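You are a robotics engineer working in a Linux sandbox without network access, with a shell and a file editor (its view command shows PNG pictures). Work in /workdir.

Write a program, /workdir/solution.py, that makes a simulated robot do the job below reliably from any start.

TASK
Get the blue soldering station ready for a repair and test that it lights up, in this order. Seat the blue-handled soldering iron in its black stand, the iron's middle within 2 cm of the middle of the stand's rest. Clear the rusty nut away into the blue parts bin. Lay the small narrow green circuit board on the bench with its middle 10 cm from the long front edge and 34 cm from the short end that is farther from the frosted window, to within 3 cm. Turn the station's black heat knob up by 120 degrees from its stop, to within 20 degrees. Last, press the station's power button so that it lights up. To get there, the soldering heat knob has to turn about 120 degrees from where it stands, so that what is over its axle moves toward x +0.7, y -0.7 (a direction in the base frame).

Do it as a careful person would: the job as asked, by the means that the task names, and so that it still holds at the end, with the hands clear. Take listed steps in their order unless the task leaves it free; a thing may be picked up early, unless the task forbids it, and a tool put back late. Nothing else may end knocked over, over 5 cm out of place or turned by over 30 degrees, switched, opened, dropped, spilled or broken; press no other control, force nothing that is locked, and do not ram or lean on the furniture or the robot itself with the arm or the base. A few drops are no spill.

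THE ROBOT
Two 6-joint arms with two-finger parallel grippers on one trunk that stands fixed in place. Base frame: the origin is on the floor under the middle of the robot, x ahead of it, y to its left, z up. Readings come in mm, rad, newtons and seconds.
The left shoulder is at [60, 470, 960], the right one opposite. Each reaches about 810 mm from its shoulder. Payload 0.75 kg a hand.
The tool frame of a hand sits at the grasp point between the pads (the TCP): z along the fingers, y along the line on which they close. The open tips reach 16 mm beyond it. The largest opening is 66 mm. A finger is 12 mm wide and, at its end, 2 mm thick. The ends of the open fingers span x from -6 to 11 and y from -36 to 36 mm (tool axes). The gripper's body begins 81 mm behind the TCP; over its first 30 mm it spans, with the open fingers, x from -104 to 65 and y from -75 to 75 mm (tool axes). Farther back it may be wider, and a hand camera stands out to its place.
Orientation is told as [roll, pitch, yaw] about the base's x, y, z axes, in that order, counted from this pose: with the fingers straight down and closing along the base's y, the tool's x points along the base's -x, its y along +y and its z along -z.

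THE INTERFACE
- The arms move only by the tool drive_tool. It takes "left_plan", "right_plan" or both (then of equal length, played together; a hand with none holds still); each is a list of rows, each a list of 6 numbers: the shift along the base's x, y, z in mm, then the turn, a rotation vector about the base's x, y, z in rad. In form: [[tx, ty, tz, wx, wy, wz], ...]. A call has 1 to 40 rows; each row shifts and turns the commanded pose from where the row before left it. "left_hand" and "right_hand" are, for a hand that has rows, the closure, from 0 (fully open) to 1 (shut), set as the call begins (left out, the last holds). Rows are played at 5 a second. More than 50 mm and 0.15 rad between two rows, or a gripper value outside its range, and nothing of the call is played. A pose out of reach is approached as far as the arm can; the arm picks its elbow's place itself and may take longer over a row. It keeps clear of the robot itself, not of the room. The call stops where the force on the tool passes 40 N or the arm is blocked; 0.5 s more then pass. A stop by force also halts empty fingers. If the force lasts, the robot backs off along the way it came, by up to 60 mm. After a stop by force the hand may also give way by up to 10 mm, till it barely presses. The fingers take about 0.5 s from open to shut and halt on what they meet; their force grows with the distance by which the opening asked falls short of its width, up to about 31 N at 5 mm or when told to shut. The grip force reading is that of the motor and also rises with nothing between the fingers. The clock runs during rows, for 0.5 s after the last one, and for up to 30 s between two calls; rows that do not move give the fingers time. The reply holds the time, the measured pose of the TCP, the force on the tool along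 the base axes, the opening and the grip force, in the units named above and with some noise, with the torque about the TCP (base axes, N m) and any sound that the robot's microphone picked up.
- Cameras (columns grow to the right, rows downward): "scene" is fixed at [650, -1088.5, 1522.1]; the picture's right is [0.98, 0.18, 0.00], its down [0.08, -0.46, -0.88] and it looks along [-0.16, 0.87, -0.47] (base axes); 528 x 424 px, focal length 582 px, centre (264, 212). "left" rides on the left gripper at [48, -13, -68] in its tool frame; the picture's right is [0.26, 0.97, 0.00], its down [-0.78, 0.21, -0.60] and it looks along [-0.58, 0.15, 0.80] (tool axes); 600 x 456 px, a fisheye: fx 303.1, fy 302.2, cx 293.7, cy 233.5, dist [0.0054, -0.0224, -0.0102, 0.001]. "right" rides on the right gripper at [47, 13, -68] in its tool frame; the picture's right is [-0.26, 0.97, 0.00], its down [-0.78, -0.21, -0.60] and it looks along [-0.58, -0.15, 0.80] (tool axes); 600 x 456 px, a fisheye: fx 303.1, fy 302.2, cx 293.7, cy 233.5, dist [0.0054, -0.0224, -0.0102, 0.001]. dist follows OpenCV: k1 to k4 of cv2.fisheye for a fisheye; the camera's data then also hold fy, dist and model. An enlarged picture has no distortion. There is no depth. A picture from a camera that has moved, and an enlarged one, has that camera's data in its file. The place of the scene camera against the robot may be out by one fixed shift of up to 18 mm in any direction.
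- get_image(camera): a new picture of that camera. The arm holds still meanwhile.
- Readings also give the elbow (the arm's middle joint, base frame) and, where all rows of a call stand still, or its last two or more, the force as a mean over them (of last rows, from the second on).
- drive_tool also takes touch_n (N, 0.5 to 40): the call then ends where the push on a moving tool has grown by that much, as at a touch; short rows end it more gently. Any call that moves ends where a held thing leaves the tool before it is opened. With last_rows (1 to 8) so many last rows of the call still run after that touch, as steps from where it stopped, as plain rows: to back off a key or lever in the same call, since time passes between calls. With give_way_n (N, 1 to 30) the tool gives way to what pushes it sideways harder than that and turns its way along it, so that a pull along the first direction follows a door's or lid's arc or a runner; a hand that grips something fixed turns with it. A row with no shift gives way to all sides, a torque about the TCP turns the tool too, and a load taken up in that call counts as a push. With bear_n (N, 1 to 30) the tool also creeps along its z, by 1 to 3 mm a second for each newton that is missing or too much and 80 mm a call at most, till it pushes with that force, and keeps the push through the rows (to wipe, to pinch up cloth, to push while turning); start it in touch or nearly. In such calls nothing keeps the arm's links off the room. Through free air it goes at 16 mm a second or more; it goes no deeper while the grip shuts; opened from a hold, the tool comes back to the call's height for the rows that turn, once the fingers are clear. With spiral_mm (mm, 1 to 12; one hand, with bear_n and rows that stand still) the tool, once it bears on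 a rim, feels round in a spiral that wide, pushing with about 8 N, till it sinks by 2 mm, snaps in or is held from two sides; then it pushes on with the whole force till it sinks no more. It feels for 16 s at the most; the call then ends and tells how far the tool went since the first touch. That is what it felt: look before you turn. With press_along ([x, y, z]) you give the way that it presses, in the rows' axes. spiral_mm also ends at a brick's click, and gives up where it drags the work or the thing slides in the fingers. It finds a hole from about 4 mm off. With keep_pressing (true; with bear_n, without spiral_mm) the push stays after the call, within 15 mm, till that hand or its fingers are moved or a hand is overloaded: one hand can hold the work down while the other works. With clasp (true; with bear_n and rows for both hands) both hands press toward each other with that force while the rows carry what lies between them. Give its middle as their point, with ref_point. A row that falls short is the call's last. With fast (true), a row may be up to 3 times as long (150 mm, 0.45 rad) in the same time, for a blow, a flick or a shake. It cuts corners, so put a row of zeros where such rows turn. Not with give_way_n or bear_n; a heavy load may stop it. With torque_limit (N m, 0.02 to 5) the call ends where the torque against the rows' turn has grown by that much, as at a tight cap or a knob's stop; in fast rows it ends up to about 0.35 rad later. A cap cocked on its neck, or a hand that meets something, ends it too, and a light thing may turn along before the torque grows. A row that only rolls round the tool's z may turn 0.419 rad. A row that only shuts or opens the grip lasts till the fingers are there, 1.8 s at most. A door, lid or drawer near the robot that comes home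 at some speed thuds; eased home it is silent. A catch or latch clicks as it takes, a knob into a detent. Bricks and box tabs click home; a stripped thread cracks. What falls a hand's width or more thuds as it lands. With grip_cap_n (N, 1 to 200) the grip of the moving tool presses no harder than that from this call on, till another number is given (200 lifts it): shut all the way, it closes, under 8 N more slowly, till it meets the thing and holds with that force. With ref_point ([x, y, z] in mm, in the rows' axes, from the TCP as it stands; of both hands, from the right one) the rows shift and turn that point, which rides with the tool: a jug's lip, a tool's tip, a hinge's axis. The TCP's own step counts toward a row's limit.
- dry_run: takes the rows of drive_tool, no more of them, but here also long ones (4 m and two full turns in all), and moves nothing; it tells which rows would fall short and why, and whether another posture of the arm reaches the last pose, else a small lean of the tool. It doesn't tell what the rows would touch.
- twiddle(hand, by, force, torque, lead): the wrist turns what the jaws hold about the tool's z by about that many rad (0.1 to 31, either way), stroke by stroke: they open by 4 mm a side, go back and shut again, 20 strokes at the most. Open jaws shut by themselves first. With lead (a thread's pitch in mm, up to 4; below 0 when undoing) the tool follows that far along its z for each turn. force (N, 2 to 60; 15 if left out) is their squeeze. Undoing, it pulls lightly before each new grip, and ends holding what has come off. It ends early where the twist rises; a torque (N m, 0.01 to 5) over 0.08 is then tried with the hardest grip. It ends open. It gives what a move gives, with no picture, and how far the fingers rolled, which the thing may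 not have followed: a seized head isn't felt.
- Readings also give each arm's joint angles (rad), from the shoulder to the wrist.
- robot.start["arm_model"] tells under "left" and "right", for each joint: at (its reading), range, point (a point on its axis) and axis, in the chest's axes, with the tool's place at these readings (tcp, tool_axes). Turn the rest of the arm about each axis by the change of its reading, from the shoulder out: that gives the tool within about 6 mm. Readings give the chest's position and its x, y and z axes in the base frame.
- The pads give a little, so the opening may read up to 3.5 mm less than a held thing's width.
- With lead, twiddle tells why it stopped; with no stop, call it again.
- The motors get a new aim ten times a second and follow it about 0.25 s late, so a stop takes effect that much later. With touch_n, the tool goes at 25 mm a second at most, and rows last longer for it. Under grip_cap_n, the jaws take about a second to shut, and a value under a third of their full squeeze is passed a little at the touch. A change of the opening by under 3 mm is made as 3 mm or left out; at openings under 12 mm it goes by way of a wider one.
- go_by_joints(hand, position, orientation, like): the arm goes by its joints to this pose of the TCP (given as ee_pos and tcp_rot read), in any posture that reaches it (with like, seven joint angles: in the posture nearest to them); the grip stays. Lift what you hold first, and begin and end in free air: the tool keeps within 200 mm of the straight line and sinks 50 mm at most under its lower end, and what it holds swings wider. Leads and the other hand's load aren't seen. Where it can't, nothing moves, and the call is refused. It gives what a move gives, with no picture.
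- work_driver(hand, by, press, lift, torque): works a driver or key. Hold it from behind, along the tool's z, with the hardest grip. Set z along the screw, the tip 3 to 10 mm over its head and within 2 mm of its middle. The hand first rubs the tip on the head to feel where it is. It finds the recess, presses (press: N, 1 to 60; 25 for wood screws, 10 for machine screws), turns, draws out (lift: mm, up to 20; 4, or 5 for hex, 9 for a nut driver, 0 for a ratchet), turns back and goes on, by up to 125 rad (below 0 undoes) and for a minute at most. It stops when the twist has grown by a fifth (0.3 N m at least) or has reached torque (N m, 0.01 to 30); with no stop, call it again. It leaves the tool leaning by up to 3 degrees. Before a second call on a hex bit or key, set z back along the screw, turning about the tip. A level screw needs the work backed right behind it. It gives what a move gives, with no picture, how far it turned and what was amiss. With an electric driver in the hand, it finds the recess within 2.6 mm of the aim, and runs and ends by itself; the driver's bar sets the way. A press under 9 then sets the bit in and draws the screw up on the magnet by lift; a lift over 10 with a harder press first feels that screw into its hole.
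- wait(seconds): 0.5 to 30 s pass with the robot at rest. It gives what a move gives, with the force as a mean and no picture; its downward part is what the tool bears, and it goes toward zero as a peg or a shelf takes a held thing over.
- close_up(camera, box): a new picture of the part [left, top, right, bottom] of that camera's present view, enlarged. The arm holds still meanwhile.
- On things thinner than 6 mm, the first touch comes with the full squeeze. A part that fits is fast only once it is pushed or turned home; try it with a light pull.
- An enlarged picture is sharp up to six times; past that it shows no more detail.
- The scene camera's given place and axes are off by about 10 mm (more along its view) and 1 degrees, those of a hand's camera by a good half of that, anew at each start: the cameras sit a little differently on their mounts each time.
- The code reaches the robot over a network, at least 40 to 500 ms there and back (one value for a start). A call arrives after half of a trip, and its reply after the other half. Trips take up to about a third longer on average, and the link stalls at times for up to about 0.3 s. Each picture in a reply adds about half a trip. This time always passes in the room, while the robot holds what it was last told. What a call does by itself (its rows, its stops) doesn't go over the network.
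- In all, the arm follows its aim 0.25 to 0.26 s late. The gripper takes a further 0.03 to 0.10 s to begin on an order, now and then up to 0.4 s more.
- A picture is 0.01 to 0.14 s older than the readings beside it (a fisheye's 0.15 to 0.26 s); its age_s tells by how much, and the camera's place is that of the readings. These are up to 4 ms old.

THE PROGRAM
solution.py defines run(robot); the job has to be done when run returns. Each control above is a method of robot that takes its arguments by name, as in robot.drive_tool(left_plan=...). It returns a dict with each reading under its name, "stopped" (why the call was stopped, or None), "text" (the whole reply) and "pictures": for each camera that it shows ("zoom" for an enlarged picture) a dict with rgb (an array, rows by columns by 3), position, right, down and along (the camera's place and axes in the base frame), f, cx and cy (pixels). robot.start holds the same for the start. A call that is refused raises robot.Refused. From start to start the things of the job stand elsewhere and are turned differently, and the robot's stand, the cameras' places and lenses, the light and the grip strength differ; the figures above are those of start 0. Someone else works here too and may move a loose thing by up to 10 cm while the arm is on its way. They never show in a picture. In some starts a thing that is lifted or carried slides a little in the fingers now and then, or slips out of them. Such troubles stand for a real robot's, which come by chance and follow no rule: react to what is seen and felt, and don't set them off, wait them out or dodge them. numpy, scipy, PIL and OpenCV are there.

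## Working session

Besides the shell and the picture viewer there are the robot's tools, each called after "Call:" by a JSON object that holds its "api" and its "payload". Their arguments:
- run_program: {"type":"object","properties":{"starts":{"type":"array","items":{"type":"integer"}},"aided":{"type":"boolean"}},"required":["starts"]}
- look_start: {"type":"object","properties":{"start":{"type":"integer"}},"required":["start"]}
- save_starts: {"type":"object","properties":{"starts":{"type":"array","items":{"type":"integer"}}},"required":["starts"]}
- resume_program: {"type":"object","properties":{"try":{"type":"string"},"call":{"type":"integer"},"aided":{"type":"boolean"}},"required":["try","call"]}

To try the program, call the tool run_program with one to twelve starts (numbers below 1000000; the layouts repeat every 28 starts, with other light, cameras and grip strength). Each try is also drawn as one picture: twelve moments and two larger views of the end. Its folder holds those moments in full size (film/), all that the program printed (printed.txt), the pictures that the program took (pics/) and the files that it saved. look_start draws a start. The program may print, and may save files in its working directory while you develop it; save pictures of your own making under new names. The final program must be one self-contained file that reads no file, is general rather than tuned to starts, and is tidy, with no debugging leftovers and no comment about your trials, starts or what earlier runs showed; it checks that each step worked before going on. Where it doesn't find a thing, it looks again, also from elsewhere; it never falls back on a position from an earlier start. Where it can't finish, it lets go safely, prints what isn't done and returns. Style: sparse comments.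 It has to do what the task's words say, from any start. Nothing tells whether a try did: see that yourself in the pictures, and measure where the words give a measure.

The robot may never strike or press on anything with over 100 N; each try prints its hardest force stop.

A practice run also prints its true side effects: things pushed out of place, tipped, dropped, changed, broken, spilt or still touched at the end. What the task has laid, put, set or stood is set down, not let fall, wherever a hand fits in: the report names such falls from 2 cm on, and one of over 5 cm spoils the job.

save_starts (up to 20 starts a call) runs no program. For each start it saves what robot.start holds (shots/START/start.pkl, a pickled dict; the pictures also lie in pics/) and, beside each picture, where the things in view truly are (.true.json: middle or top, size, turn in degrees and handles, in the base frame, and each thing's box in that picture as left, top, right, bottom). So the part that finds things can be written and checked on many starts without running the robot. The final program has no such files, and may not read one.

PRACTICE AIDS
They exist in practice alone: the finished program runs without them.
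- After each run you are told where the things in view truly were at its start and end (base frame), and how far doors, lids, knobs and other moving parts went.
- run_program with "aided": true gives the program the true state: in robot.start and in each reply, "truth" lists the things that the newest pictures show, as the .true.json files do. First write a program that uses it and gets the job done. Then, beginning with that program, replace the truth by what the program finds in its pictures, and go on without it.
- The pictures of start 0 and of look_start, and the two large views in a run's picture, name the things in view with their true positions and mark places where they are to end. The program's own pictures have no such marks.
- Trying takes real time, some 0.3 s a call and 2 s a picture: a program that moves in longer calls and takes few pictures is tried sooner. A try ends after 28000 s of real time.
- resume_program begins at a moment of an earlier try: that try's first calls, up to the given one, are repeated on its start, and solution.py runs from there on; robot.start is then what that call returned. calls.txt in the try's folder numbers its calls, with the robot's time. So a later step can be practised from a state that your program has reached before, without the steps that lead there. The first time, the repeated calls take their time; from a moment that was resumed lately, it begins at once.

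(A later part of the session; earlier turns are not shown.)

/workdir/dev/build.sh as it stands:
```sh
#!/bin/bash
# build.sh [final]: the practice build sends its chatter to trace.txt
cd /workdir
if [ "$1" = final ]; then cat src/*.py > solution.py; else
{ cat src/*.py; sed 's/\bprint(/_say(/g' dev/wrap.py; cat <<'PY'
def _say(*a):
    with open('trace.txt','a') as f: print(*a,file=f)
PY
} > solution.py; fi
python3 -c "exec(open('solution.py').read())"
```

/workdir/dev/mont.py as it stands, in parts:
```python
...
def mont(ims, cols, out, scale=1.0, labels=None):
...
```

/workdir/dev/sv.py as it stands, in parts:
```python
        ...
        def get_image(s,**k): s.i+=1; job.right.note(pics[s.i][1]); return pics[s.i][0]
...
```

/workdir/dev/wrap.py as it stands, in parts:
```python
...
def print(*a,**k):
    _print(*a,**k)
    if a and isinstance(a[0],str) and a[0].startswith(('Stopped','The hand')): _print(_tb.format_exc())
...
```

View /workdir/dev/a.png

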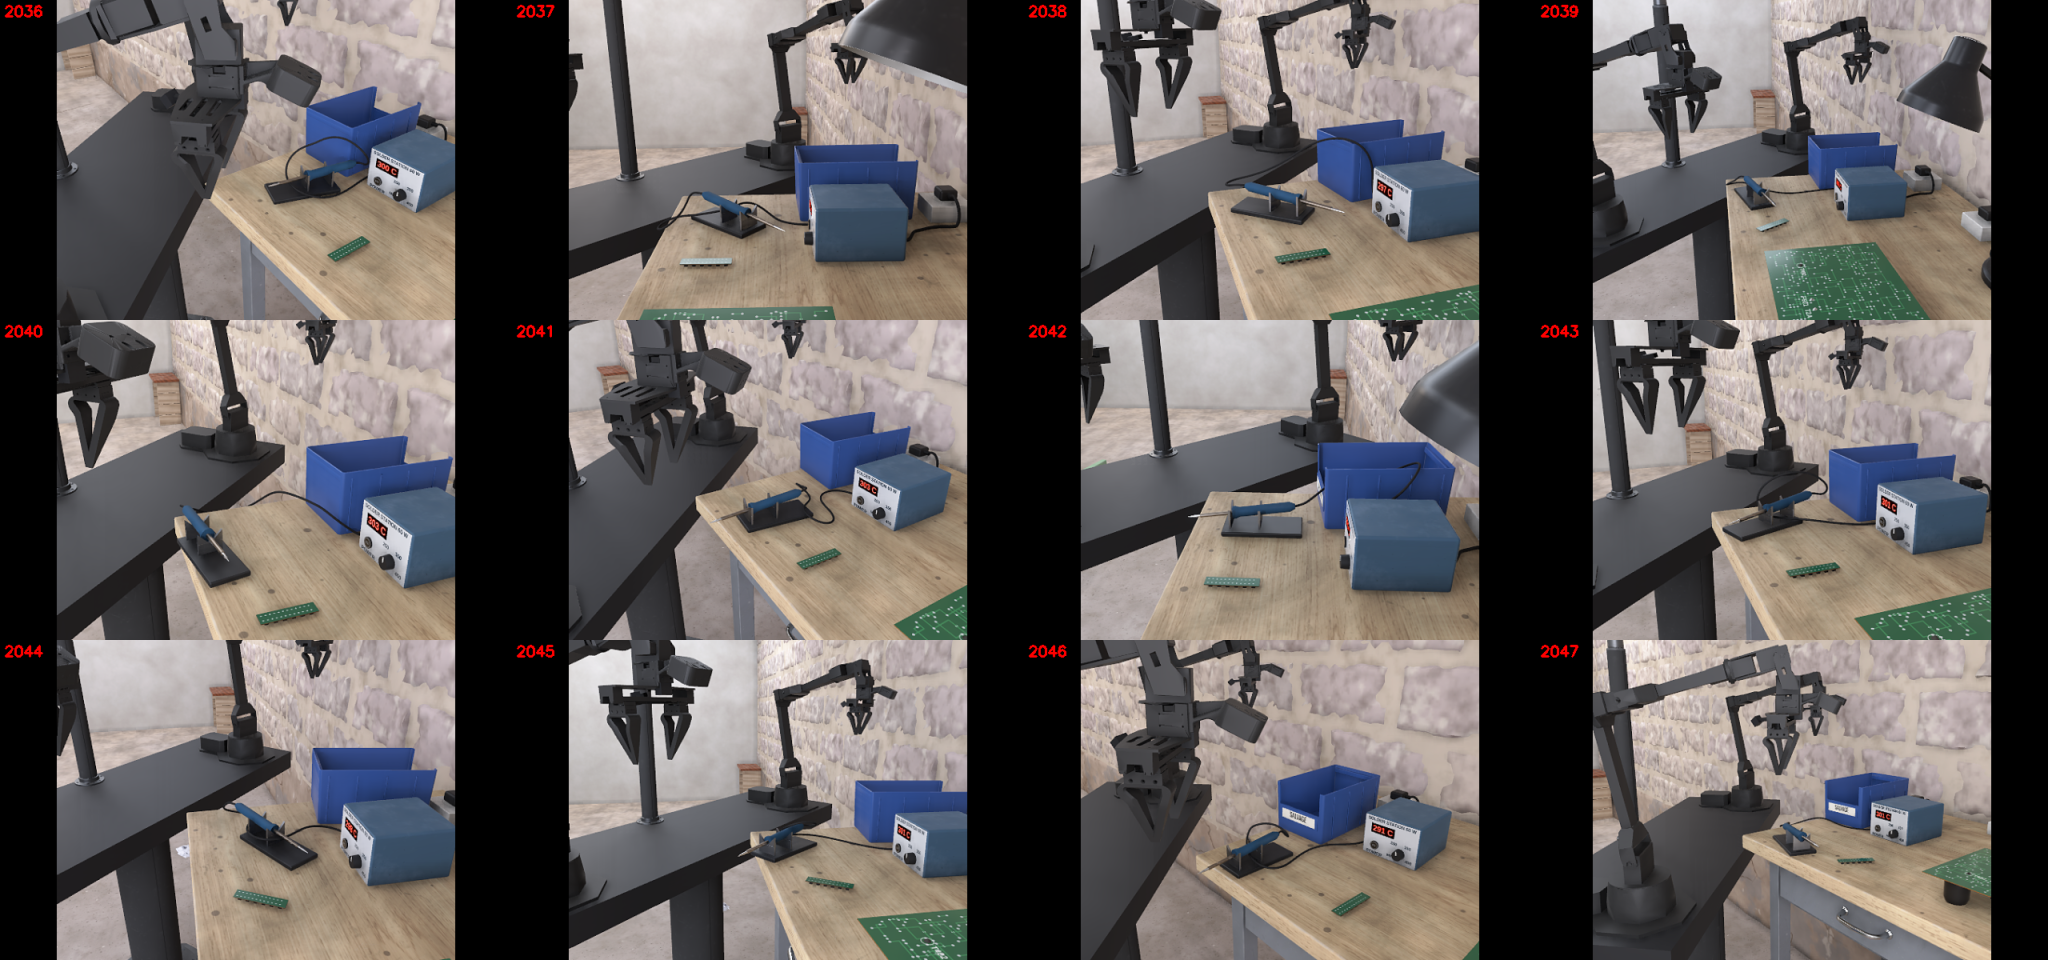

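```bash
cd /workdir && python3 - <<'E'
import cv2,glob,numpy as np
fs=sorted(glob.glob('runs/045_start2046/film/*.png')); a=cv2.imread(fs[0]); print(a.shape)
t=a[215:300,430:500]
for f in fs:
    b=cv2.imread(f); r=cv2.matchTemplate(b[190:330,400:528],t,cv2.TM_CCOEFF_NORMED); _,m,_,l=cv2.minMaxLoc(r); print(f[-12:],round(m,2),l[0]-30,l[1]-25)
import sys; sys.path.insert(0,'dev'); import mont
mont.mont([f'runs/045_start2046/pics/{k}_right.png' for k in (376,389,404,417,429,447)],3,'dev/b.png',0.6,['376','389','404','417','429','447'])
E
```

```text
(400, 640, 3)
lm/00_0s.png 1.0 0 0
m/01_44s.png 0.96 0 0
m/02_76s.png 0.96 0 0
/03_120s.png 0.96 0 0
/04_179s.png 0.96 0 0
/05_226s.png 0.89 0 0
/06_323s.png 0.88 0 0
/07_406s.png 0.9 0 0
/08_562s.png 0.88 0 0
/09_774s.png 0.88 0 0
/10_860s.png 0.38 8 0
11_1003s.png 0.82 12 0
```

View /workdir/dev/b.png

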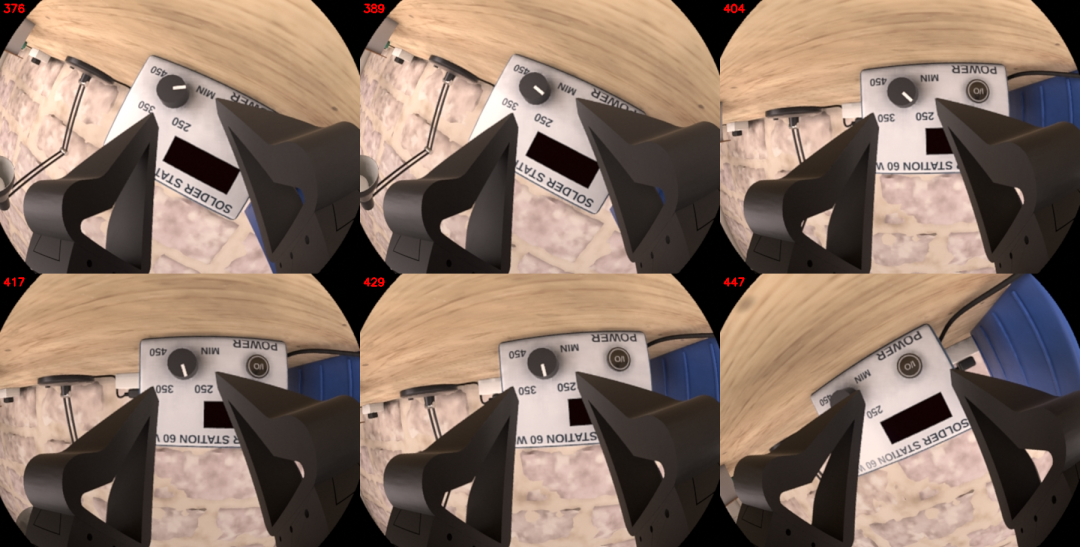

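Call:
{"api": "run_program", "payload": {"starts": [2048,2049,2050,2051,2052,2053,2054,2055,2056,2057,2058,2059]}}

```text
start 2048: the program ran to its end; ended at 488 s after 189 calls; force stops 0; side effects: none; picture: runs/046_start2048/film.png
truly, at the start (base frame, mm): soldering iron middle [620.0, -302.0, 911.0], turned -44.0 degrees; iron stand top [436.0, -192.0, 931.0], turned -31.0 degrees; rusty nut middle [396.0, -40.0, 906.0], turned -173.0 degrees; salvage bin middle [566.0, 113.0, 962.0], turned 135.0 degrees; green circuit board middle [339.0, -93.0, 903.0], turned 45.0 degrees; soldering heat knob middle [635.0, -109.0, 926.0], turned to 0.0 degrees (shut 0.0, open 240.0); soldering station power button middle [597.0, -62.0, 926.0], slid to -0.0 (shut 0.0, open 2.0); soldering iron stand middle [452.0, -166.0, 924.0], turned -31.0 degrees; soldering iron lead middle [459.0, -88.0, 917.0]
truly, at the end (base frame, mm): soldering iron middle [430.0, -204.0, 936.0], turned -120.0 degrees; iron stand top [436.0, -193.0, 931.0], turned -31.0 degrees; rusty nut middle [594.0, 77.0, 910.0], turned 135.0 degrees; salvage bin middle [566.0, 113.0, 963.0], turned 135.0 degrees; green circuit board middle [537.0, -258.0, 903.0], turned 45.0 degrees; soldering heat knob middle [635.0, -109.0, 926.0], turned to 120.0 degrees (shut 0.0, open 240.0); soldering station power button middle [597.0, -62.0, 926.0], slid to -0.0 (shut 0.0, open 2.0); soldering iron stand middle [451.0, -167.0, 924.0], turned -31.0 degrees
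truly, parts that move: soldering heat knob turns from 0 (shut) to 240 (open) degrees: 0 at the start, 0 to 120 on the way, 120 at the end; soldering station power button slides from 0 (shut) to 2 (open) mm: -0 at the start, -0 to 1.1 on the way, -0 at the end; left test bench drawer slides from 0 (shut) to 415 (open) mm: 0 at the start, 0 to 0 on the way, 0 at the end

start 2049: the program ran to its end; ended at 632 s after 254 calls; force stops 0; side effects: none; picture: runs/046_start2049/film.png
truly, at the start (base frame, mm): soldering iron middle [533.0, -244.0, 911.0], turned -45.0 degrees; iron stand top [394.0, -109.0, 931.0], turned -55.0 degrees; rusty nut middle [449.0, 27.0, 906.0], turned -42.0 degrees; salvage bin middle [566.0, 113.0, 962.0], turned 135.0 degrees; green circuit board middle [317.0, -91.0, 903.0], turned 45.0 degrees; test bench top top [983.0, -389.0, 900.0], turned -45.0 degrees; soldering heat knob middle [635.0, -109.0, 926.0], turned to 0.0 degrees (shut 0.0, open 240.0); soldering station power button middle [597.0, -62.0, 926.0], slid to -0.0 (shut 0.0, open 2.0); soldering iron stand middle [419.0, -92.0, 924.0], turned -55.0 degrees; soldering iron lead middle [430.0, -53.0, 908.0]
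truly, at the end (base frame, mm): soldering iron middle [386.0, -114.0, 936.0], turned -145.0 degrees; iron stand top [394.0, -109.0, 931.0], turned -55.0 degrees; rusty nut middle [598.0, 75.0, 910.0], turned -137.0 degrees; salvage bin middle [565.0, 113.0, 963.0], turned 135.0 degrees; green circuit board middle [535.0, -261.0, 903.0], turned 44.0 degrees; soldering heat knob middle [634.0, -109.0, 926.0], turned to 118.5 degrees (shut 0.0, open 240.0); soldering station power button middle [596.0, -62.0, 926.0], slid to -0.0 (shut 0.0, open 2.0); soldering iron stand middle [419.0, -91.0, 924.0], turned -55.0 degrees
truly, parts that move: soldering heat knob turns from 0 (shut) to 240 (open) degrees: 0 at the start, 0 to 118.5 on the way, 118.5 at the end; soldering station power button slides from 0 (shut) to 2 (open) mm: -0 at the start, -0 to 1.1 on the way, -0 at the end; left test bench drawer slides from 0 (shut) to 415 (open) mm: 0 at the start, 0 to 0 on the way, 0 at the end

start 2050: the program ran to its end; ended at 529 s after 225 calls; force stops 1, the hardest at 40 N; side effects: none; picture: runs/046_start2050/film.png
truly, at the start (base frame, mm): soldering iron middle [663.0, -184.0, 911.0], turned -46.0 degrees; iron stand top [349.0, -146.0, 931.0], turned -46.0 degrees; rusty nut middle [354.0, -6.0, 906.0], turned -114.0 degrees; salvage bin middle [566.0, 113.0, 962.0], turned 135.0 degrees; green circuit board middle [442.0, -12.0, 903.0], turned 45.0 degrees; soldering heat knob middle [635.0, -109.0, 926.0], turned to 0.0 degrees (shut 0.0, open 240.0); soldering station power button middle [597.0, -62.0, 926.0], slid to -0.0 (shut 0.0, open 2.0); soldering iron stand middle [370.0, -125.0, 924.0], turned -46.0 degrees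; soldering iron lead middle [553.0, -117.0, 908.0]
truly, at the end (base frame, mm): soldering iron middle [343.0, -155.0, 940.0], turned -132.0 degrees; iron stand top [349.0, -146.0, 931.0], turned -46.0 degrees; rusty nut middle [585.0, 90.0, 910.0], turned -142.0 degrees; salvage bin middle [557.0, 121.0, 963.0], turned 130.0 degrees; green circuit board middle [536.0, -254.0, 903.0], turned 45.0 degrees; soldering heat knob middle [635.0, -108.0, 926.0], turned to 121.3 degrees (shut 0.0, open 240.0); soldering station power button middle [596.0, -62.0, 926.0], slid to -0.0 (shut 0.0, open 2.0); soldering iron stand middle [371.0, -125.0, 924.0], turned -46.0 degrees; soldering iron lead middle [440.0, -88.0, 927.0]
truly, parts that move: soldering heat knob turns from 0 (shut) to 240 (open) degrees: 0 at the start, 0 to 121.3 on the way, 121.3 at the end; soldering station power button slides from 0 (shut) to 2 (open) mm: -0 at the start, -0 to 1.5 on the way, -0 at the end; left test bench drawer slides from 0 (shut) to 415 (open) mm: 0 at the start, 0 to 0 on the way, 0 at the end

start 2051: the program ran to its end; ended at 536 s after 216 calls; force stops 0; side effects: none; picture: runs/046_start2051/film.png
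truly, at the start (base frame, mm): soldering iron middle [490.0, -297.0, 911.0], turned -45.0 degrees; iron stand top [321.0, -200.0, 931.0], turned 54.0 degrees; rusty nut middle [364.0, -45.0, 906.0], turned -112.0 degrees; salvage bin middle [530.0, 78.0, 962.0], turned 135.0 degrees; green circuit board middle [282.0, -46.0, 903.0], turned 45.0 degrees; soldering heat knob middle [600.0, -144.0, 926.0], turned to 0.0 degrees (shut 0.0, open 240.0); soldering station power button middle [562.0, -97.0, 926.0], slid to -0.0 (shut 0.0, open 2.0); soldering iron stand middle [297.0, -182.0, 924.0], turned 54.0 degrees; soldering iron lead middle [455.0, -174.0, 909.0]
truly, at the end (base frame, mm): soldering iron middle [333.0, -209.0, 936.0], turned -37.0 degrees; iron stand top [323.0, -201.0, 931.0], turned 54.0 degrees; rusty nut middle [558.0, 48.0, 910.0], turned -136.0 degrees; salvage bin middle [530.0, 78.0, 963.0], turned 135.0 degrees; green circuit board middle [505.0, -293.0, 903.0], turned 45.0 degrees; soldering heat knob middle [598.0, -143.0, 926.0], turned to 117.4 degrees (shut 0.0, open 240.0); soldering station power button middle [560.0, -96.0, 926.0], slid to -0.0 (shut 0.0, open 2.0); soldering iron stand middle [299.0, -184.0, 924.0], turned 54.0 degrees; soldering iron lead middle [363.0, -130.0, 930.0]
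truly, parts that move: soldering heat knob turns from 0 (shut) to 240 (open) degrees: 0 at the start, 0 to 117.4 on the way, 117.4 at the end; soldering station power button slides from 0 (shut) to 2 (open) mm: -0 at the start, -0 to 0.8 on the way, -0 at the end; left test bench drawer slides from 0 (shut) to 415 (open) mm: 0 at the start, 0 to 0 on the way, 0 at the end

start 2052: the program ran to its end; ended at 726 s after 274 calls; force stops 1, the hardest at 40 N; side effects: none; picture: runs/046_start2052/film.png
truly, at the start (base frame, mm): soldering iron middle [597.0, -289.0, 911.0], turned -45.0 degrees; iron stand top [469.0, -54.0, 931.0], turned 153.0 degrees; rusty nut middle [470.0, 132.0, 906.0], turned -177.0 degrees; salvage bin middle [616.0, 204.0, 962.0], turned 134.0 degrees; green circuit board middle [402.0, 36.0, 903.0], turned 45.0 degrees; test bench top top [1054.0, -318.0, 900.0], turned -45.0 degrees; soldering heat knob middle [706.0, -38.0, 926.0], turned to 0.0 degrees (shut 0.0, open 240.0); soldering station power button middle [668.0, 9.0, 926.0], slid to -0.0 (shut 0.0, open 2.0)
truly, at the end (base frame, mm): soldering iron middle [464.0, -63.0, 936.0], turned -116.0 degrees; iron stand top [467.0, -56.0, 931.0], turned 153.0 degrees; rusty nut middle [658.0, 172.0, 910.0], turned -71.0 degrees; salvage bin middle [616.0, 204.0, 963.0], turned 134.0 degrees; green circuit board middle [613.0, -187.0, 903.0], turned 45.0 degrees; soldering heat knob middle [706.0, -40.0, 926.0], turned to 117.5 degrees (shut 0.0, open 240.0); soldering station power button middle [667.0, 6.0, 926.0], slid to -0.0 (shut 0.0, open 2.0); soldering iron stand middle [454.0, -82.0, 924.0], turned 153.0 degrees
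truly, parts that move: soldering heat knob turns from 0 (shut) to 240 (open) degrees: 0 at the start, 0 to 117.5 on the way, 117.5 at the end; soldering station power button slides from 0 (shut) to 2 (open) mm: -0 at the start, -0 to 1.1 on the way, -0 at the end; left test bench drawer slides from 0 (shut) to 415 (open) mm: 0 at the start, 0 to 0 on the way, 0 at the end

start 2053: the program ran to its end; ended at 667 s after 246 calls; force stops 0; side effects: none; picture: runs/046_start2053/film.png
truly, at the start (base frame, mm): soldering iron middle [666.0, -244.0, 911.0], turned -45.0 degrees; iron stand top [388.0, -196.0, 931.0], turned -29.0 degrees; rusty nut middle [392.0, -62.0, 906.0], turned 122.0 degrees; salvage bin middle [566.0, 113.0, 962.0], turned 135.0 degrees; green circuit board middle [311.0, -35.0, 903.0], turned 45.0 degrees; test bench top top [983.0, -389.0, 900.0], turned -45.0 degrees; soldering heat knob middle [635.0, -109.0, 926.0], turned to 0.0 degrees (shut 0.0, open 240.0); soldering station power button middle [597.0, -62.0, 926.0], slid to -0.0 (shut 0.0, open 2.0)
truly, at the end (base frame, mm): soldering iron middle [381.0, -208.0, 936.0], turned -120.0 degrees; iron stand top [388.0, -197.0, 931.0], turned -29.0 degrees; rusty nut middle [592.0, 90.0, 910.0], turned 138.0 degrees; salvage bin middle [566.0, 113.0, 963.0], turned 135.0 degrees; green circuit board middle [538.0, -259.0, 903.0], turned 45.0 degrees; soldering heat knob middle [634.0, -108.0, 926.0], turned to 118.8 degrees (shut 0.0, open 240.0); soldering station power button middle [596.0, -62.0, 926.0], slid to -0.0 (shut 0.0, open 2.0); soldering iron stand middle [402.0, -171.0, 924.0], turned -29.0 degrees
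truly, parts that move: soldering heat knob turns from 0 (shut) to 240 (open) degrees: 0 at the start, 0 to 118.8 on the way, 118.8 at the end; soldering station power button slides from 0 (shut) to 2 (open) mm: -0 at the start, -0 to 1.4 on the way, -0 at the end; left test bench drawer slides from 0 (shut) to 415 (open) mm: 0 at the start, 0 to 0 on the way, 0 at the end

start 2054: the program ran to its end; ended at 606 s after 248 calls; force stops 0; side effects: none; picture: runs/046_start2054/film.png
truly, at the start (base frame, mm): soldering iron middle [622.0, -118.0, 912.0], turned -45.0 degrees; iron stand top [449.0, -104.0, 931.0], turned 122.0 degrees; rusty nut middle [377.0, -2.0, 906.0], turned 33.0 degrees; salvage bin middle [550.0, 146.0, 962.0], turned -51.0 degrees; green circuit board middle [335.0, 7.0, 903.0], turned 45.0 degrees; soldering heat knob middle [635.0, -108.0, 926.0], turned to -0.0 degrees (shut 0.0, open 240.0); soldering station power button middle [597.0, -62.0, 926.0], slid to -0.0 (shut 0.0, open 2.0)
truly, at the end (base frame, mm): soldering iron middle [440.0, -110.0, 936.0], turned -148.0 degrees; iron stand top [446.0, -106.0, 931.0], turned 122.0 degrees; rusty nut middle [592.0, 123.0, 910.0], turned 47.0 degrees; salvage bin middle [550.0, 146.0, 963.0], turned -51.0 degrees; green circuit board middle [537.0, -258.0, 903.0], turned 45.0 degrees; soldering heat knob middle [635.0, -108.0, 926.0], turned to 117.7 degrees (shut 0.0, open 240.0); soldering station power button middle [597.0, -61.0, 926.0], slid to -0.0 (shut 0.0, open 2.0); soldering iron stand middle [421.0, -121.0, 924.0], turned 122.0 degrees
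truly, parts that move: soldering heat knob turns from 0 (shut) to 240 (open) degrees: -0 at the start, -0 to 117.7 on the way, 117.7 at the end; soldering station power button slides from 0 (shut) to 2 (open) mm: -0 at the start, -0 to 1.5 on the way, -0 at the end

start 2055: the program ran to its end; ended at 651 s after 245 calls; force stops 3, the hardest at 40 N; side effects: none; picture: runs/046_start2055/film.png
truly, at the start (base frame, mm): soldering iron middle [589.0, -178.0, 911.0], turned -45.0 degrees; iron stand top [507.0, -32.0, 931.0], turned 132.0 degrees; rusty nut middle [392.0, 37.0, 906.0], turned -133.0 degrees; salvage bin middle [592.0, 175.0, 962.0], turned 136.0 degrees; green circuit board middle [346.0, -73.0, 903.0], turned 45.0 degrees; test bench top top [1018.0, -354.0, 900.0], turned -45.0 degrees; soldering heat knob middle [671.0, -73.0, 926.0], turned to 0.0 degrees (shut 0.0, open 240.0); soldering station power button middle [632.0, -27.0, 926.0], slid to -0.0 (shut 0.0, open 2.0); soldering iron lead middle [472.0, -43.0, 910.0]; soldering iron stand middle [485.0, -52.0, 924.0], turned 132.0 degrees
truly, at the end (base frame, mm): soldering iron middle [497.0, -48.0, 938.0], turned -141.0 degrees; iron stand top [503.0, -45.0, 931.0], turned 127.0 degrees; rusty nut middle [624.0, 137.0, 910.0], turned -11.0 degrees; salvage bin middle [591.0, 174.0, 963.0], turned 136.0 degrees; green circuit board middle [571.0, -224.0, 903.0], turned 45.0 degrees; soldering heat knob middle [669.0, -72.0, 926.0], turned to 115.8 degrees (shut 0.0, open 240.0); soldering station power button middle [631.0, -25.0, 926.0], slid to -0.0 (shut 0.0, open 2.0)
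truly, parts that move: soldering heat knob turns from 0 (shut) to 240 (open) degrees: 0 at the start, 0 to 115.8 on the way, 115.8 at the end; soldering station power button slides from 0 (shut) to 2 (open) mm: -0 at the start, -0 to 1.5 on the way, -0 at the end; left test bench drawer slides from 0 (shut) to 415 (open) mm: 0 at the start, 0 to 0 on the way, 0 at the end

start 2056: the program ran to its end; ended at 564 s after 246 calls; force stops 3, the hardest at 40 N; side effects: none; picture: runs/046_start2056/film.png
truly, at the start (base frame, mm): soldering iron middle [626.0, -374.0, 911.0], turned -45.0 degrees; iron stand top [529.0, -154.0, 931.0], turned -39.0 degrees; rusty nut middle [422.0, -21.0, 906.0], turned 1.0 degrees; salvage bin middle [607.0, 135.0, 962.0], turned 142.0 degrees; green circuit board middle [361.0, -60.0, 903.0], turned 45.0 degrees; soldering heat knob middle [706.0, -109.0, 926.0], turned to 0.0 degrees (shut 0.0, open 240.0); soldering station power button middle [668.0, -62.0, 926.0], slid to -0.0 (shut 0.0, open 2.0); soldering iron stand middle [548.0, -131.0, 924.0], turned -39.0 degrees; soldering iron lead middle [569.0, -152.0, 909.0]
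truly, at the end (base frame, mm): soldering iron middle [529.0, -162.0, 945.0], turned -120.0 degrees; iron stand top [528.0, -155.0, 931.0], turned -39.0 degrees; rusty nut middle [637.0, 112.0, 910.0], turned -8.0 degrees; salvage bin middle [607.0, 134.0, 963.0], turned 141.0 degrees; green circuit board middle [610.0, -258.0, 903.0], turned 45.0 degrees; soldering heat knob middle [705.0, -108.0, 926.0], turned to 114.5 degrees (shut 0.0, open 240.0); soldering station power button middle [667.0, -61.0, 926.0], slid to -0.0 (shut 0.0, open 2.0); soldering iron stand middle [547.0, -132.0, 924.0], turned -39.0 degrees; soldering iron lead middle [562.0, -93.0, 914.0]
truly, parts that move: soldering heat knob turns from 0 (shut) to 240 (open) degrees: 0 at the start, 0 to 114.5 on the way, 114.5 at the end; soldering station power button slides from 0 (shut) to 2 (open) mm: -0 at the start, -0 to 1.2 on the way, -0 at the end; left test bench drawer slides from 0 (shut) to 415 (open) mm: 0 at the start, 0 to 0 on the way, 0 at the end

start 2057: the program ran to its end; ended at 657 s after 257 calls; force stops 0; side effects: none; picture: runs/046_start2057/film.png
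truly, at the start (base frame, mm): soldering iron middle [585.0, -314.0, 911.0], turned -45.0 degrees; iron stand top [513.0, -73.0, 931.0], turned 11.0 degrees; rusty nut middle [299.0, -26.0, 906.0], turned 44.0 degrees; salvage bin middle [601.0, 148.0, 962.0], turned 135.0 degrees; green circuit board middle [407.0, 16.0, 903.0], turned 45.0 degrees; soldering heat knob middle [671.0, -73.0, 926.0], turned to 0.0 degrees (shut 0.0, open 240.0); soldering station power button middle [632.0, -27.0, 926.0], slid to -0.0 (shut 0.0, open 2.0)
truly, at the end (base frame, mm): soldering iron middle [518.0, -84.0, 937.0], turned -75.0 degrees; iron stand top [514.0, -72.0, 931.0], turned 11.0 degrees; rusty nut middle [631.0, 119.0, 910.0], turned 31.0 degrees; salvage bin middle [601.0, 148.0, 963.0], turned 135.0 degrees; green circuit board middle [573.0, -223.0, 903.0], turned 45.0 degrees; soldering heat knob middle [670.0, -73.0, 926.0], turned to 120.8 degrees (shut 0.0, open 240.0); soldering station power button middle [632.0, -27.0, 926.0], slid to -0.0 (shut 0.0, open 2.0)
truly, parts that move: soldering heat knob turns from 0 (shut) to 240 (open) degrees: 0 at the start, 0 to 120.8 on the way, 120.8 at the end; soldering station power button slides from 0 (shut) to 2 (open) mm: -0 at the start, -0 to 0.6 on the way, -0 at the end; left test bench drawer slides from 0 (shut) to 415 (open) mm: 0 at the start, 0 to 0 on the way, 0 at the end

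start 2058: the program ran to its end; ended at 555 s after 217 calls; force stops 0; side effects: key board was dropped, not set down; green circuit board was let fall 7 cm into its place; picture: runs/046_start2058/film.png
truly, at the start (base frame, mm): soldering iron middle [563.0, -388.0, 911.0], turned -45.0 degrees; iron stand top [416.0, -136.0, 931.0], turned -60.0 degrees; rusty nut middle [395.0, -45.0, 906.0], turned 89.0 degrees; salvage bin middle [539.0, 126.0, 962.0], turned -37.0 degrees; green circuit board middle [327.0, -14.0, 903.0], turned 45.0 degrees; soldering heat knob middle [635.0, -109.0, 926.0], turned to 0.0 degrees (shut 0.0, open 240.0); soldering station power button middle [597.0, -62.0, 926.0], slid to -0.0 (shut 0.0, open 2.0)
truly, at the end (base frame, mm): soldering iron middle [405.0, -141.0, 936.0], turned -151.0 degrees; iron stand top [416.0, -136.0, 931.0], turned -60.0 degrees; rusty nut middle [576.0, 100.0, 910.0], turned 118.0 degrees; salvage bin middle [539.0, 126.0, 963.0], turned -37.0 degrees; green circuit board middle [539.0, -255.0, 903.0], turned 75.0 degrees; soldering heat knob middle [635.0, -108.0, 926.0], turned to 113.6 degrees (shut 0.0, open 240.0); soldering station power button middle [596.0, -61.0, 926.0], slid to -0.0 (shut 0.0, open 2.0); soldering iron stand middle [442.0, -121.0, 924.0], turned -60.0 degrees; soldering iron lead middle [482.0, -82.0, 923.0]
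truly, parts that move: soldering heat knob turns from 0 (shut) to 240 (open) degrees: 0 at the start, 0 to 113.7 on the way, 113.6 at the end; soldering station power button slides from 0 (shut) to 2 (open) mm: -0 at the start, -0 to 1.1 on the way, -0 at the end; left test bench drawer slides from 0 (shut) to 415 (open) mm: 0 at the start, 0 to 0 on the way, 0 at the end

start 2059: the program ran to its end; ended at 507 s after 227 calls; force stops 0; side effects: none; picture: runs/046_start2059/film.png
truly, at the start (base frame, mm): soldering iron middle [507.0, -388.0, 911.0], turned -45.0 degrees; iron stand top [401.0, -183.0, 931.0], turned -132.0 degrees; rusty nut middle [409.0, -100.0, 906.0], turned 125.0 degrees; salvage bin middle [566.0, 42.0, 962.0], turned 135.0 degrees; green circuit board middle [359.0, -98.0, 903.0], turned 45.0 degrees; soldering heat knob middle [635.0, -179.0, 926.0], turned to 0.0 degrees (shut 0.0, open 240.0); soldering station power button middle [597.0, -133.0, 926.0], slid to -0.0 (shut 0.0, open 2.0); soldering iron stand middle [424.0, -203.0, 924.0], turned -132.0 degrees; soldering iron lead middle [427.0, -207.0, 907.0]
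truly, at the end (base frame, mm): soldering iron middle [413.0, -188.0, 936.0], turned -41.0 degrees; iron stand top [406.0, -184.0, 931.0], turned -133.0 degrees; rusty nut middle [597.0, 16.0, 910.0], turned 136.0 degrees; salvage bin middle [566.0, 42.0, 963.0], turned 135.0 degrees; green circuit board middle [539.0, -326.0, 903.0], turned 45.0 degrees; soldering heat knob middle [637.0, -180.0, 926.0], turned to 116.1 degrees (shut 0.0, open 240.0); soldering station power button middle [598.0, -134.0, 926.0], slid to -0.0 (shut 0.0, open 2.0); soldering iron stand middle [428.0, -204.0, 924.0], turned -133.0 degrees; soldering iron lead middle [409.0, -162.0, 921.0]
truly, parts that move: soldering heat knob turns from 0 (shut) to 240 (open) degrees: 0 at the start, 0 to 116.1 on the way, 116.1 at the end; soldering station power button slides from 0 (shut) to 2 (open) mm: -0 at the start, -0 to 0.7 on the way, -0 at the end
```

```bash
cd /workdir
md5sum solution.py dev/final_045.py; cat runs/046_*/printed.txt; ls runs/046_start2058/pics/*.png | sed 's/.*\///' | tr '\n' ' '; awk '{printf "%s:%s:%s ", $1, int($2), substr($4,1,1)}' runs/046_start2058/calls.txt
```

```text
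dcc92c6fc1930a23f95745a3169aadfb  solution.py
dcc92c6fc1930a23f95745a3169aadfb  dev/final_045.py
000_left.png 000_right.png 000_scene.png 003_right.png 006_right.png 008_right.png 011_right.png 013_right.png 018_left.png 021_left.png 023_left.png 029_right.png 032_right.png 034_right.png 037_right.png 040_right.png 042_right.png 047_right.png 055_right.png 057_right.png 060_right.png 070_right.png 073_right.png 075_right.png 078_right.png 080_right.png 083_right.png 088_left.png 096_left.png 104_left.png 112_right.png 114_right.png 117_right.png 119_right.png 121_right.png 124_right.png 129_right.png 142_right.png 144_right.png 146_right.png 148_right.png 151_right.png 153_right.png 156_right.png 163_right.png 171_right.png 173_right.png 175_right.png 177_right.png 180_right.png 182_right.png 185_right.png 195_right.png 198_right.png 207_right.png 211_right.png 213_right.png 215_right.png 217_right.png 220_right.png 222_right.png 225_right.png 241_right.png 245_right.png 247_right.png 249_right.png 251_right.png 253_right.png 255_right.png 1:2:g 2:4:w 3:4:g 4:8:d 5:8:g 6:11:d 7:11:g 8:14:d 9:15:g 10:17:d 11:18:g 12:29:d 13:30:g 14:32:w 15:32:g 16:35:d 17:36:g 18:38:d 19:38:g 20:41:d 21:47:d 22:51:d 23:51:g 24:55:d 25:56:g 26:59:d 27:59:g 28:63:d 29:63:g 30:69:d 31:69:g 32:73:d 33:73:g 34:80:d 35:89:d 36:89:g 37:91:d 38:93:d 39:94:d 40:96:d 41:104:d 42:104:g 43:108:d 44:108:g 45:112:d 46:112:g 47:114:d 48:116:d 49:119:d 50:121:d 51:123:d 52:125:d 53:130:d 54:130:g 55:134:d 56:134:g 57:138:d 58:138:g 59:142:d 60:142:g 61:148:d 62:148:g 63:152:d 64:152:g 65:157:d 66:164:d 67:172:d 68:173:g 69:175:d 70:177:d 71:179:d 72:181:d 73:188:d 74:188:g 75:190:d 76:193:d 77:195:d 78:197:d 79:200:d 80:202:d 81:202:g 82:204:d 83:206:d 84:208:d 85:210:d 86:216:d 87:220:d 88:220:g 89:224:d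 90:225:g 91:228:d 92:228:g 93:231:d 94:232:g 95:238:d 96:238:g 97:242:d 98:242:g 99:247:d 100:256:d 101:258:d 102:258:g 103:260:d 104:262:d 105:264:d 106:267:d 107:276:d 108:284:d 109:287:d 110:288:d 111:297:d 112:298:d 113:299:g 114:302:d 115:303:g 116:306:d 117:306:g 118:310:d 119:310:g 120:316:d 121:316:g 122:320:d 123:320:g 124:325:d 125:331:d 126:331:g 127:334:d 128:336:d 129:338:d 130:340:d 131:343:d 132:343:g 133:345:d 134:347:d 135:349:d 136:351:d 137:353:d 138:359:d 139:359:g 140:363:d 141:364:g 142:367:d 143:367:g 144:371:d 145:371:g 146:377:d 147:377:g 148:381:d 149:382:g 150:386:d 151:392:d 152:392:g 153:394:d 154:396:d 155:398:d 156:400:d 157:406:d 158:408:d 159:411:d 160:416:d 161:416:g 162:420:d 163:421:g 164:423:d 165:425:d 166:426:d 167:428:d 168:433:d 169:435:d 170:438:d 171:441:d 172:441:g 173:444:d 174:451:d 175:451:g 176:455:d 177:456:g 178:459:d 179:459:g 180:463:d 181:463:g 182:469:d 183:469:g 184:473:d 185:474:g 186:479:d 187:485:d 188:485:g 189:487:d 190:490:d 191:491:d 192:493:d 193:495:d 194:496:d 195:498:d 196:500:d 197:502:d 198:504:d 199:505:d 200:507:d 201:510:d 202:512:d 203:512:g 204:515:d 205:523:d 206:523:g 207:527:d 208:527:g 209:531:d 210:531:g 211:535:d 212:535:g 213:541:d 214:541:g 215:545:d 216:545:g 217:554:d 
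```

View /workdir/runs/046_start2058/film.png

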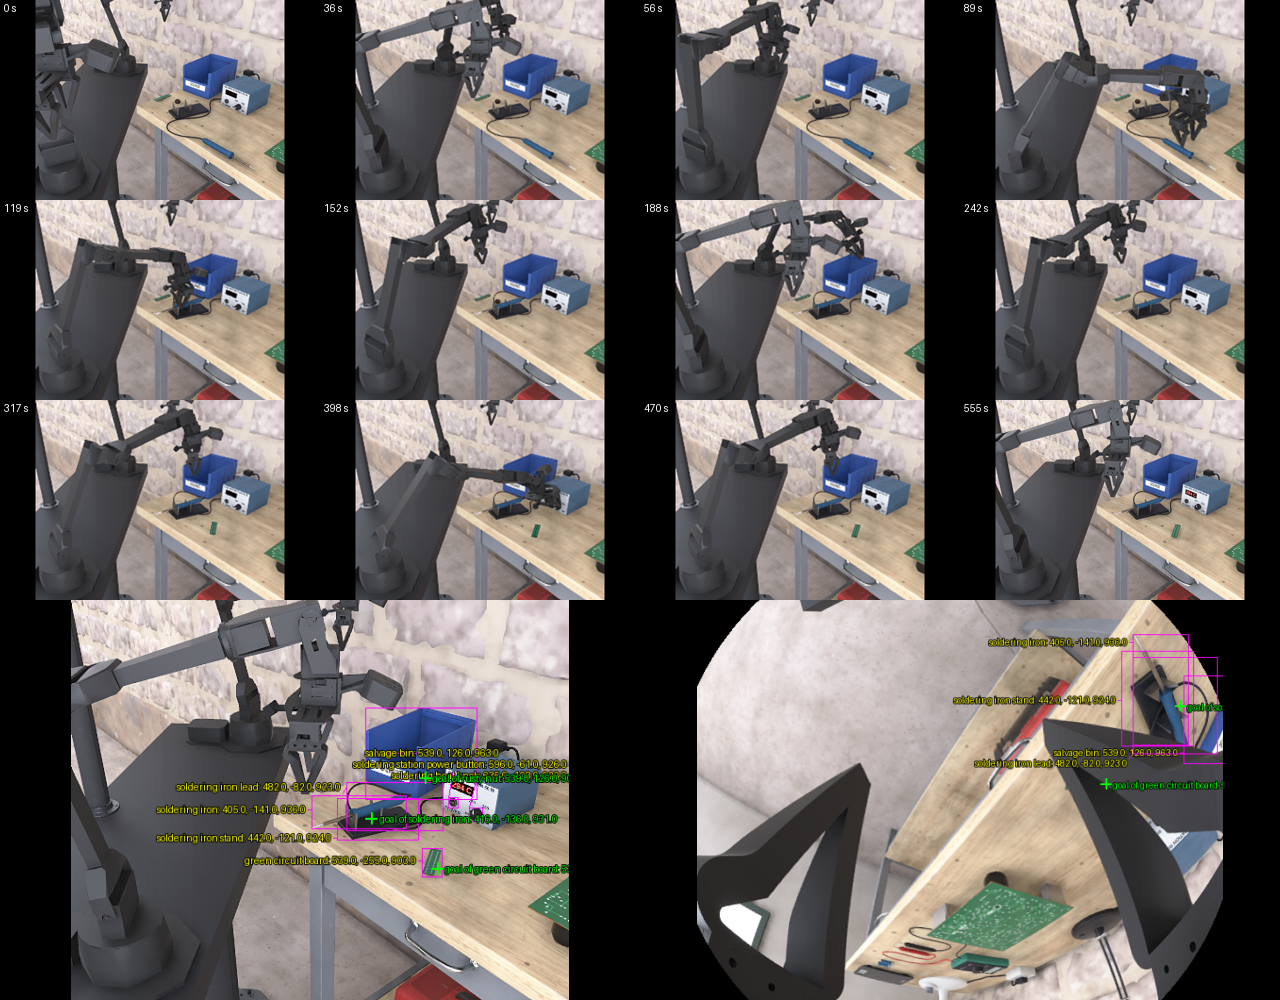

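```bash
cd /workdir && dev/build.sh
```

```text
(no output)
```

Call:
{"api": "run_program", "payload": {"starts": [2058], "aided": true}}

```text
start 2058: the program ran to its end; ended at 536 s after 209 calls; force stops 0; side effects: none; picture: runs/047_start2058/film.png
truly, at the start (base frame, mm): soldering iron middle [563.0, -388.0, 911.0], turned -45.0 degrees; iron stand top [416.0, -136.0, 931.0], turned -60.0 degrees; rusty nut middle [395.0, -45.0, 906.0], turned 89.0 degrees; salvage bin middle [539.0, 126.0, 962.0], turned -37.0 degrees; green circuit board middle [327.0, -14.0, 903.0], turned 45.0 degrees; soldering heat knob middle [635.0, -109.0, 926.0], turned to 0.0 degrees (shut 0.0, open 240.0); soldering station power button middle [597.0, -62.0, 926.0], slid to -0.0 (shut 0.0, open 2.0)
truly, at the end (base frame, mm): soldering iron middle [405.0, -142.0, 936.0], turned -151.0 degrees; iron stand top [416.0, -136.0, 931.0], turned -60.0 degrees; rusty nut middle [571.0, 99.0, 910.0], turned 110.0 degrees; salvage bin middle [539.0, 126.0, 963.0], turned -37.0 degrees; green circuit board middle [539.0, -256.0, 903.0], turned 45.0 degrees; soldering heat knob middle [636.0, -109.0, 926.0], turned to 119.2 degrees (shut 0.0, open 240.0); soldering station power button middle [597.0, -63.0, 926.0], slid to -0.0 (shut 0.0, open 2.0); soldering iron stand middle [442.0, -121.0, 924.0], turned -60.0 degrees; soldering iron lead middle [481.0, -83.0, 923.0]
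truly, parts that move: soldering heat knob turns from 0 (shut) to 240 (open) degrees: 0 at the start, 0 to 119.2 on the way, 119.2 at the end; soldering station power button slides from 0 (shut) to 2 (open) mm: -0 at the start, -0 to 1.5 on the way, -0 at the end; left test bench drawer slides from 0 (shut) to 415 (open) mm: 0 at the start, 0 to 0 on the way, 0 at the end
```

```bash
cd /workdir; awk '$1>=99 && $1<=114' runs/047_start2058/trace.txt | cut -c1-200; cat > solution.py <<'E'
def show(o):
    print(o['text'][:900]); print([ (t['name'],t['centre']) for t in o.get('truth',[]) if 'board' in t['name']])
def run(robot):
    show(robot.start)
    o=robot.get_image(camera='right'); show(o)
    o=robot.get_image(camera='scene'); print([ (t['name'],t['centre']) for t in o.get('truth',[]) if 'board' in t['name']])
E
```

```text
99   move right 9 calls 1 at [ 349.  -99. 1099.] err [ 3.4 -0.7  0.4] F [-15. -18. -15.] gap 66.0 
100 TRUTH ldering iron [405.0, -142.0, 936.0] -151.0 [909.0, 962.0] iron stand [416.0, -136.0, 931.0] -60.0  rusty nut [571.0, 99.0, 910.0] 110.0 [904.0, 916.0] ircuit board [327.0, -14.0, 903.0] 45.0
100 locate right True jump [-0.7  0.9  0.2] [0.  0.3 0.1]
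101   move right 10 calls 1 at [ 438. -175. 1149.] err [-0.5 -0.1  1.8] F [6. 6. 0.] gap 66.0 
102 TRUTH ldering iron [405.0, -142.0, 936.0] -151.0 [909.0, 962.0] iron stand [416.0, -136.0, 931.0] -60.0  rusty nut [571.0, 99.0, 910.0] 110.0 [904.0, 916.0] ircuit board [327.0, -14.0, 903.0] 45.0
102 locate right True jump [-0.5  0.5  0.5] [0.2 0.2 0. ]
103   move right 22 calls 1 at [ 457. -122. 1097.] err [1.8 0.3 1.1] F [3. 2. 7.] gap 66.0 
104 TRUTH ldering iron [405.0, -142.0, 936.0] -151.0 [909.0, 962.0] iron stand [416.0, -136.0, 931.0] -60.0  rusty nut [571.0, 99.0, 910.0] 110.0 [904.0, 916.0] ircuit board [327.0, -14.0, 903.0] 45.0
104 locate right True jump [ 0.5 -1.3 -0.4] [-0.5 -0.6 -0. ]
105   move right 12 calls 1 at [ 335.  -14. 1101.] err [0.3 0.4 4.4] F [10. 17.  7.] gap 66.0 
106 TRUTH ldering iron [405.0, -142.0, 936.0] -151.0 [909.0, 962.0] iron stand [416.0, -136.0, 931.0] -60.0  rusty nut [571.0, 99.0, 910.0] 110.0 [904.0, 916.0] ircuit board [327.0, -14.0, 903.0] 45.0
106 locate right True jump [ 0.5 -1.  -0.2] [-0.1 -0.1 -0.1]
106 find bin True [ 72.3 371.3  62. ] yaw -83 q 0.86 seen 1.00 moved [-0.1  0.5  0. ]
106 find stand True [168.   99.5  31. ] yaw 74 q 0.82 seen 0.47 moved [-0.3  1.6  0. ]
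106 find iron True [165.3  87.   34.6] yaw -105 q 0.90 seen 1.00 moved [-0.2 -0.4 -0.6]
106 find circuit board True [ 19.3 122.5   3.5] yaw 90 q 0.90 seen 1.00 moved [0. 0. 0.]
106 iron_offset [-12.8  -0.8   3.6] strayed 2 ('q 0.90', 'dir', array([-9.9, -0.2, -1.1]))
106 ##### lay_board
106 board_way cost 0.0 gap 44 z [  0.   0. -10.] x [-0. 10.  0.]
107   gap 44 -> 44.0 0.2
109   move right 42 calls 2 at [331. -15. 959.] err [0.1 0.6 0.4] F [4. 6. 5.] gap 44.0 
110 TRUTH ldering iron [405.0, -142.0, 936.0] -151.0 [909.0, 962.0] iron stand [416.0, -136.0, 931.0] -60.0  rusty nut [571.0, 99.0, 910.0] 110.0 [904.0, 916.0] ircuit board [327.0, -14.0, 903.0] 45.0
110 locate right True jump [-0.8 -1.5  0.8] [-0.2  1.  -0.2]
110 find circuit board True [ 19.8 122.5   3.5] yaw 90 q 0.90 seen 1.00 moved [0.5 0.  0. ]
113   move right 4 calls 3 at [331. -17. 932.] err [ 0.2 -0.2 -0.1] F [12. 21.  3.] gap 44.0 
114   move right 4 calls 1 at [332. -15. 916.] err [1.1 1.5 2.5] F [ 4.  5. 10.] gap 43.9 
```

Call:
{"api": "resume_program", "payload": {"try": "046_start2058", "call": 109, "aided": true}}

```text
start 2058: the program ran to its end; ended at 288 s after 2 calls; force stops 0; side effects: key board was dropped, not set down; green circuit board was let fall 8 cm into its place; picture: runs/048_start2058/film.png
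truly, at the start (base frame, mm): soldering iron middle [563.0, -388.0, 911.0], turned -45.0 degrees; iron stand top [416.0, -136.0, 931.0], turned -60.0 degrees; rusty nut middle [395.0, -45.0, 906.0], turned 89.0 degrees; salvage bin middle [539.0, 126.0, 962.0], turned -37.0 degrees; green circuit board middle [327.0, -14.0, 903.0], turned 45.0 degrees; soldering heat knob middle [635.0, -109.0, 926.0], turned to 0.0 degrees (shut 0.0, open 240.0); soldering station power button middle [597.0, -62.0, 926.0], slid to -0.0 (shut 0.0, open 2.0)
truly, at the end (base frame, mm): soldering iron middle [405.0, -141.0, 936.0], turned -151.0 degrees; iron stand top [416.0, -136.0, 931.0], turned -60.0 degrees; rusty nut middle [576.0, 100.0, 910.0], turned 118.0 degrees; salvage bin middle [539.0, 126.0, 963.0], turned -37.0 degrees; green circuit board middle [532.0, -238.0, 903.0], turned 80.0 degrees; soldering heat knob middle [635.0, -109.0, 926.0], turned to 0.0 degrees (shut 0.0, open 240.0); soldering iron stand middle [442.0, -121.0, 924.0], turned -60.0 degrees; soldering iron lead middle [482.0, -82.0, 923.0]; soldering station middle [675.0, -32.0, 947.0], turned -45.0 degrees; left test bench drawer middle [661.0, -246.0, 778.0], slid to 0.0 (shut 0.0, open 415.0); television main board middle [817.0, -442.0, 930.0], turned -45.0 degrees; soldering station cord middle [752.0, 119.0, 916.0]
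truly, parts that move: soldering heat knob turns from 0 (shut) to 240 (open) degrees: 0 at the start, 0 to 0 on the way, 0 at the end; soldering station power button slides from 0 (shut) to 2 (open) mm: -0 at the start, -0 to -0 on the way, -0 at the end; left test bench drawer slides from 0 (shut) to 415 (open) mm: 0 at the start, 0 to 0 on the way, 0 at the end
t: 287.0
left_ee_pos: [337.8, 422.5, 1144.5]
left_tcp_rot: [-0.019, 0.021, 0.007]
left_force: [3.9, -2.1, 5.0]
left_mean force: [3.93, -0.41, 4.72]
left_torque: [0.06, 0.25, 0.01]
left_finger_gap: 32.0
left_finger_force: 0.0
left_joint angles: [0.154, -0.209, 0.0, 1.517, 0.024, 1.854, 0.166]
left_elbow: [56.0, 471.0, 1266.0]
right_ee_pos: [527.8, -244.8, 1008.8]
right_tcp_rot: [0.094, 0.07, -2.089]
right_force: [7.8, 3.7, 4.4]
right_mean force: [9.0, 4.26, 4.72]
right_torque: [-0.1, 0.36, -0.07]
right_finger_gap: 66.0
right_finger_force: 0.0
right_joint angles: [0.464, 0.506, 0.0, 1.021, -0.04, 1.504, 2.557]
right_elbow: [237.0, -382.0, 1194.0]
right joints allow a turn about the tool's z of: [0.349, -5.585]
chest position: [-0.1, 0.1, 960.2]
chest axes: [[1.0, 0.0, 0.0], [0.0, 1.0, 0.0], [0.0, 0.0, 1.0]]
[('green circuit board', [532.0, -238.0, 903.0]), ('television main board', [817.0, -442.0, 930.0])]
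taken
[('green circuit board', [532.0, -238.0, 903.0]), ('television main board', [817.0, -442.0, 930.0])]
[('green circuit board', [532.0, -238.0, 903.0]), ('television main board', [817.0, -442.0, 930.0])]
```

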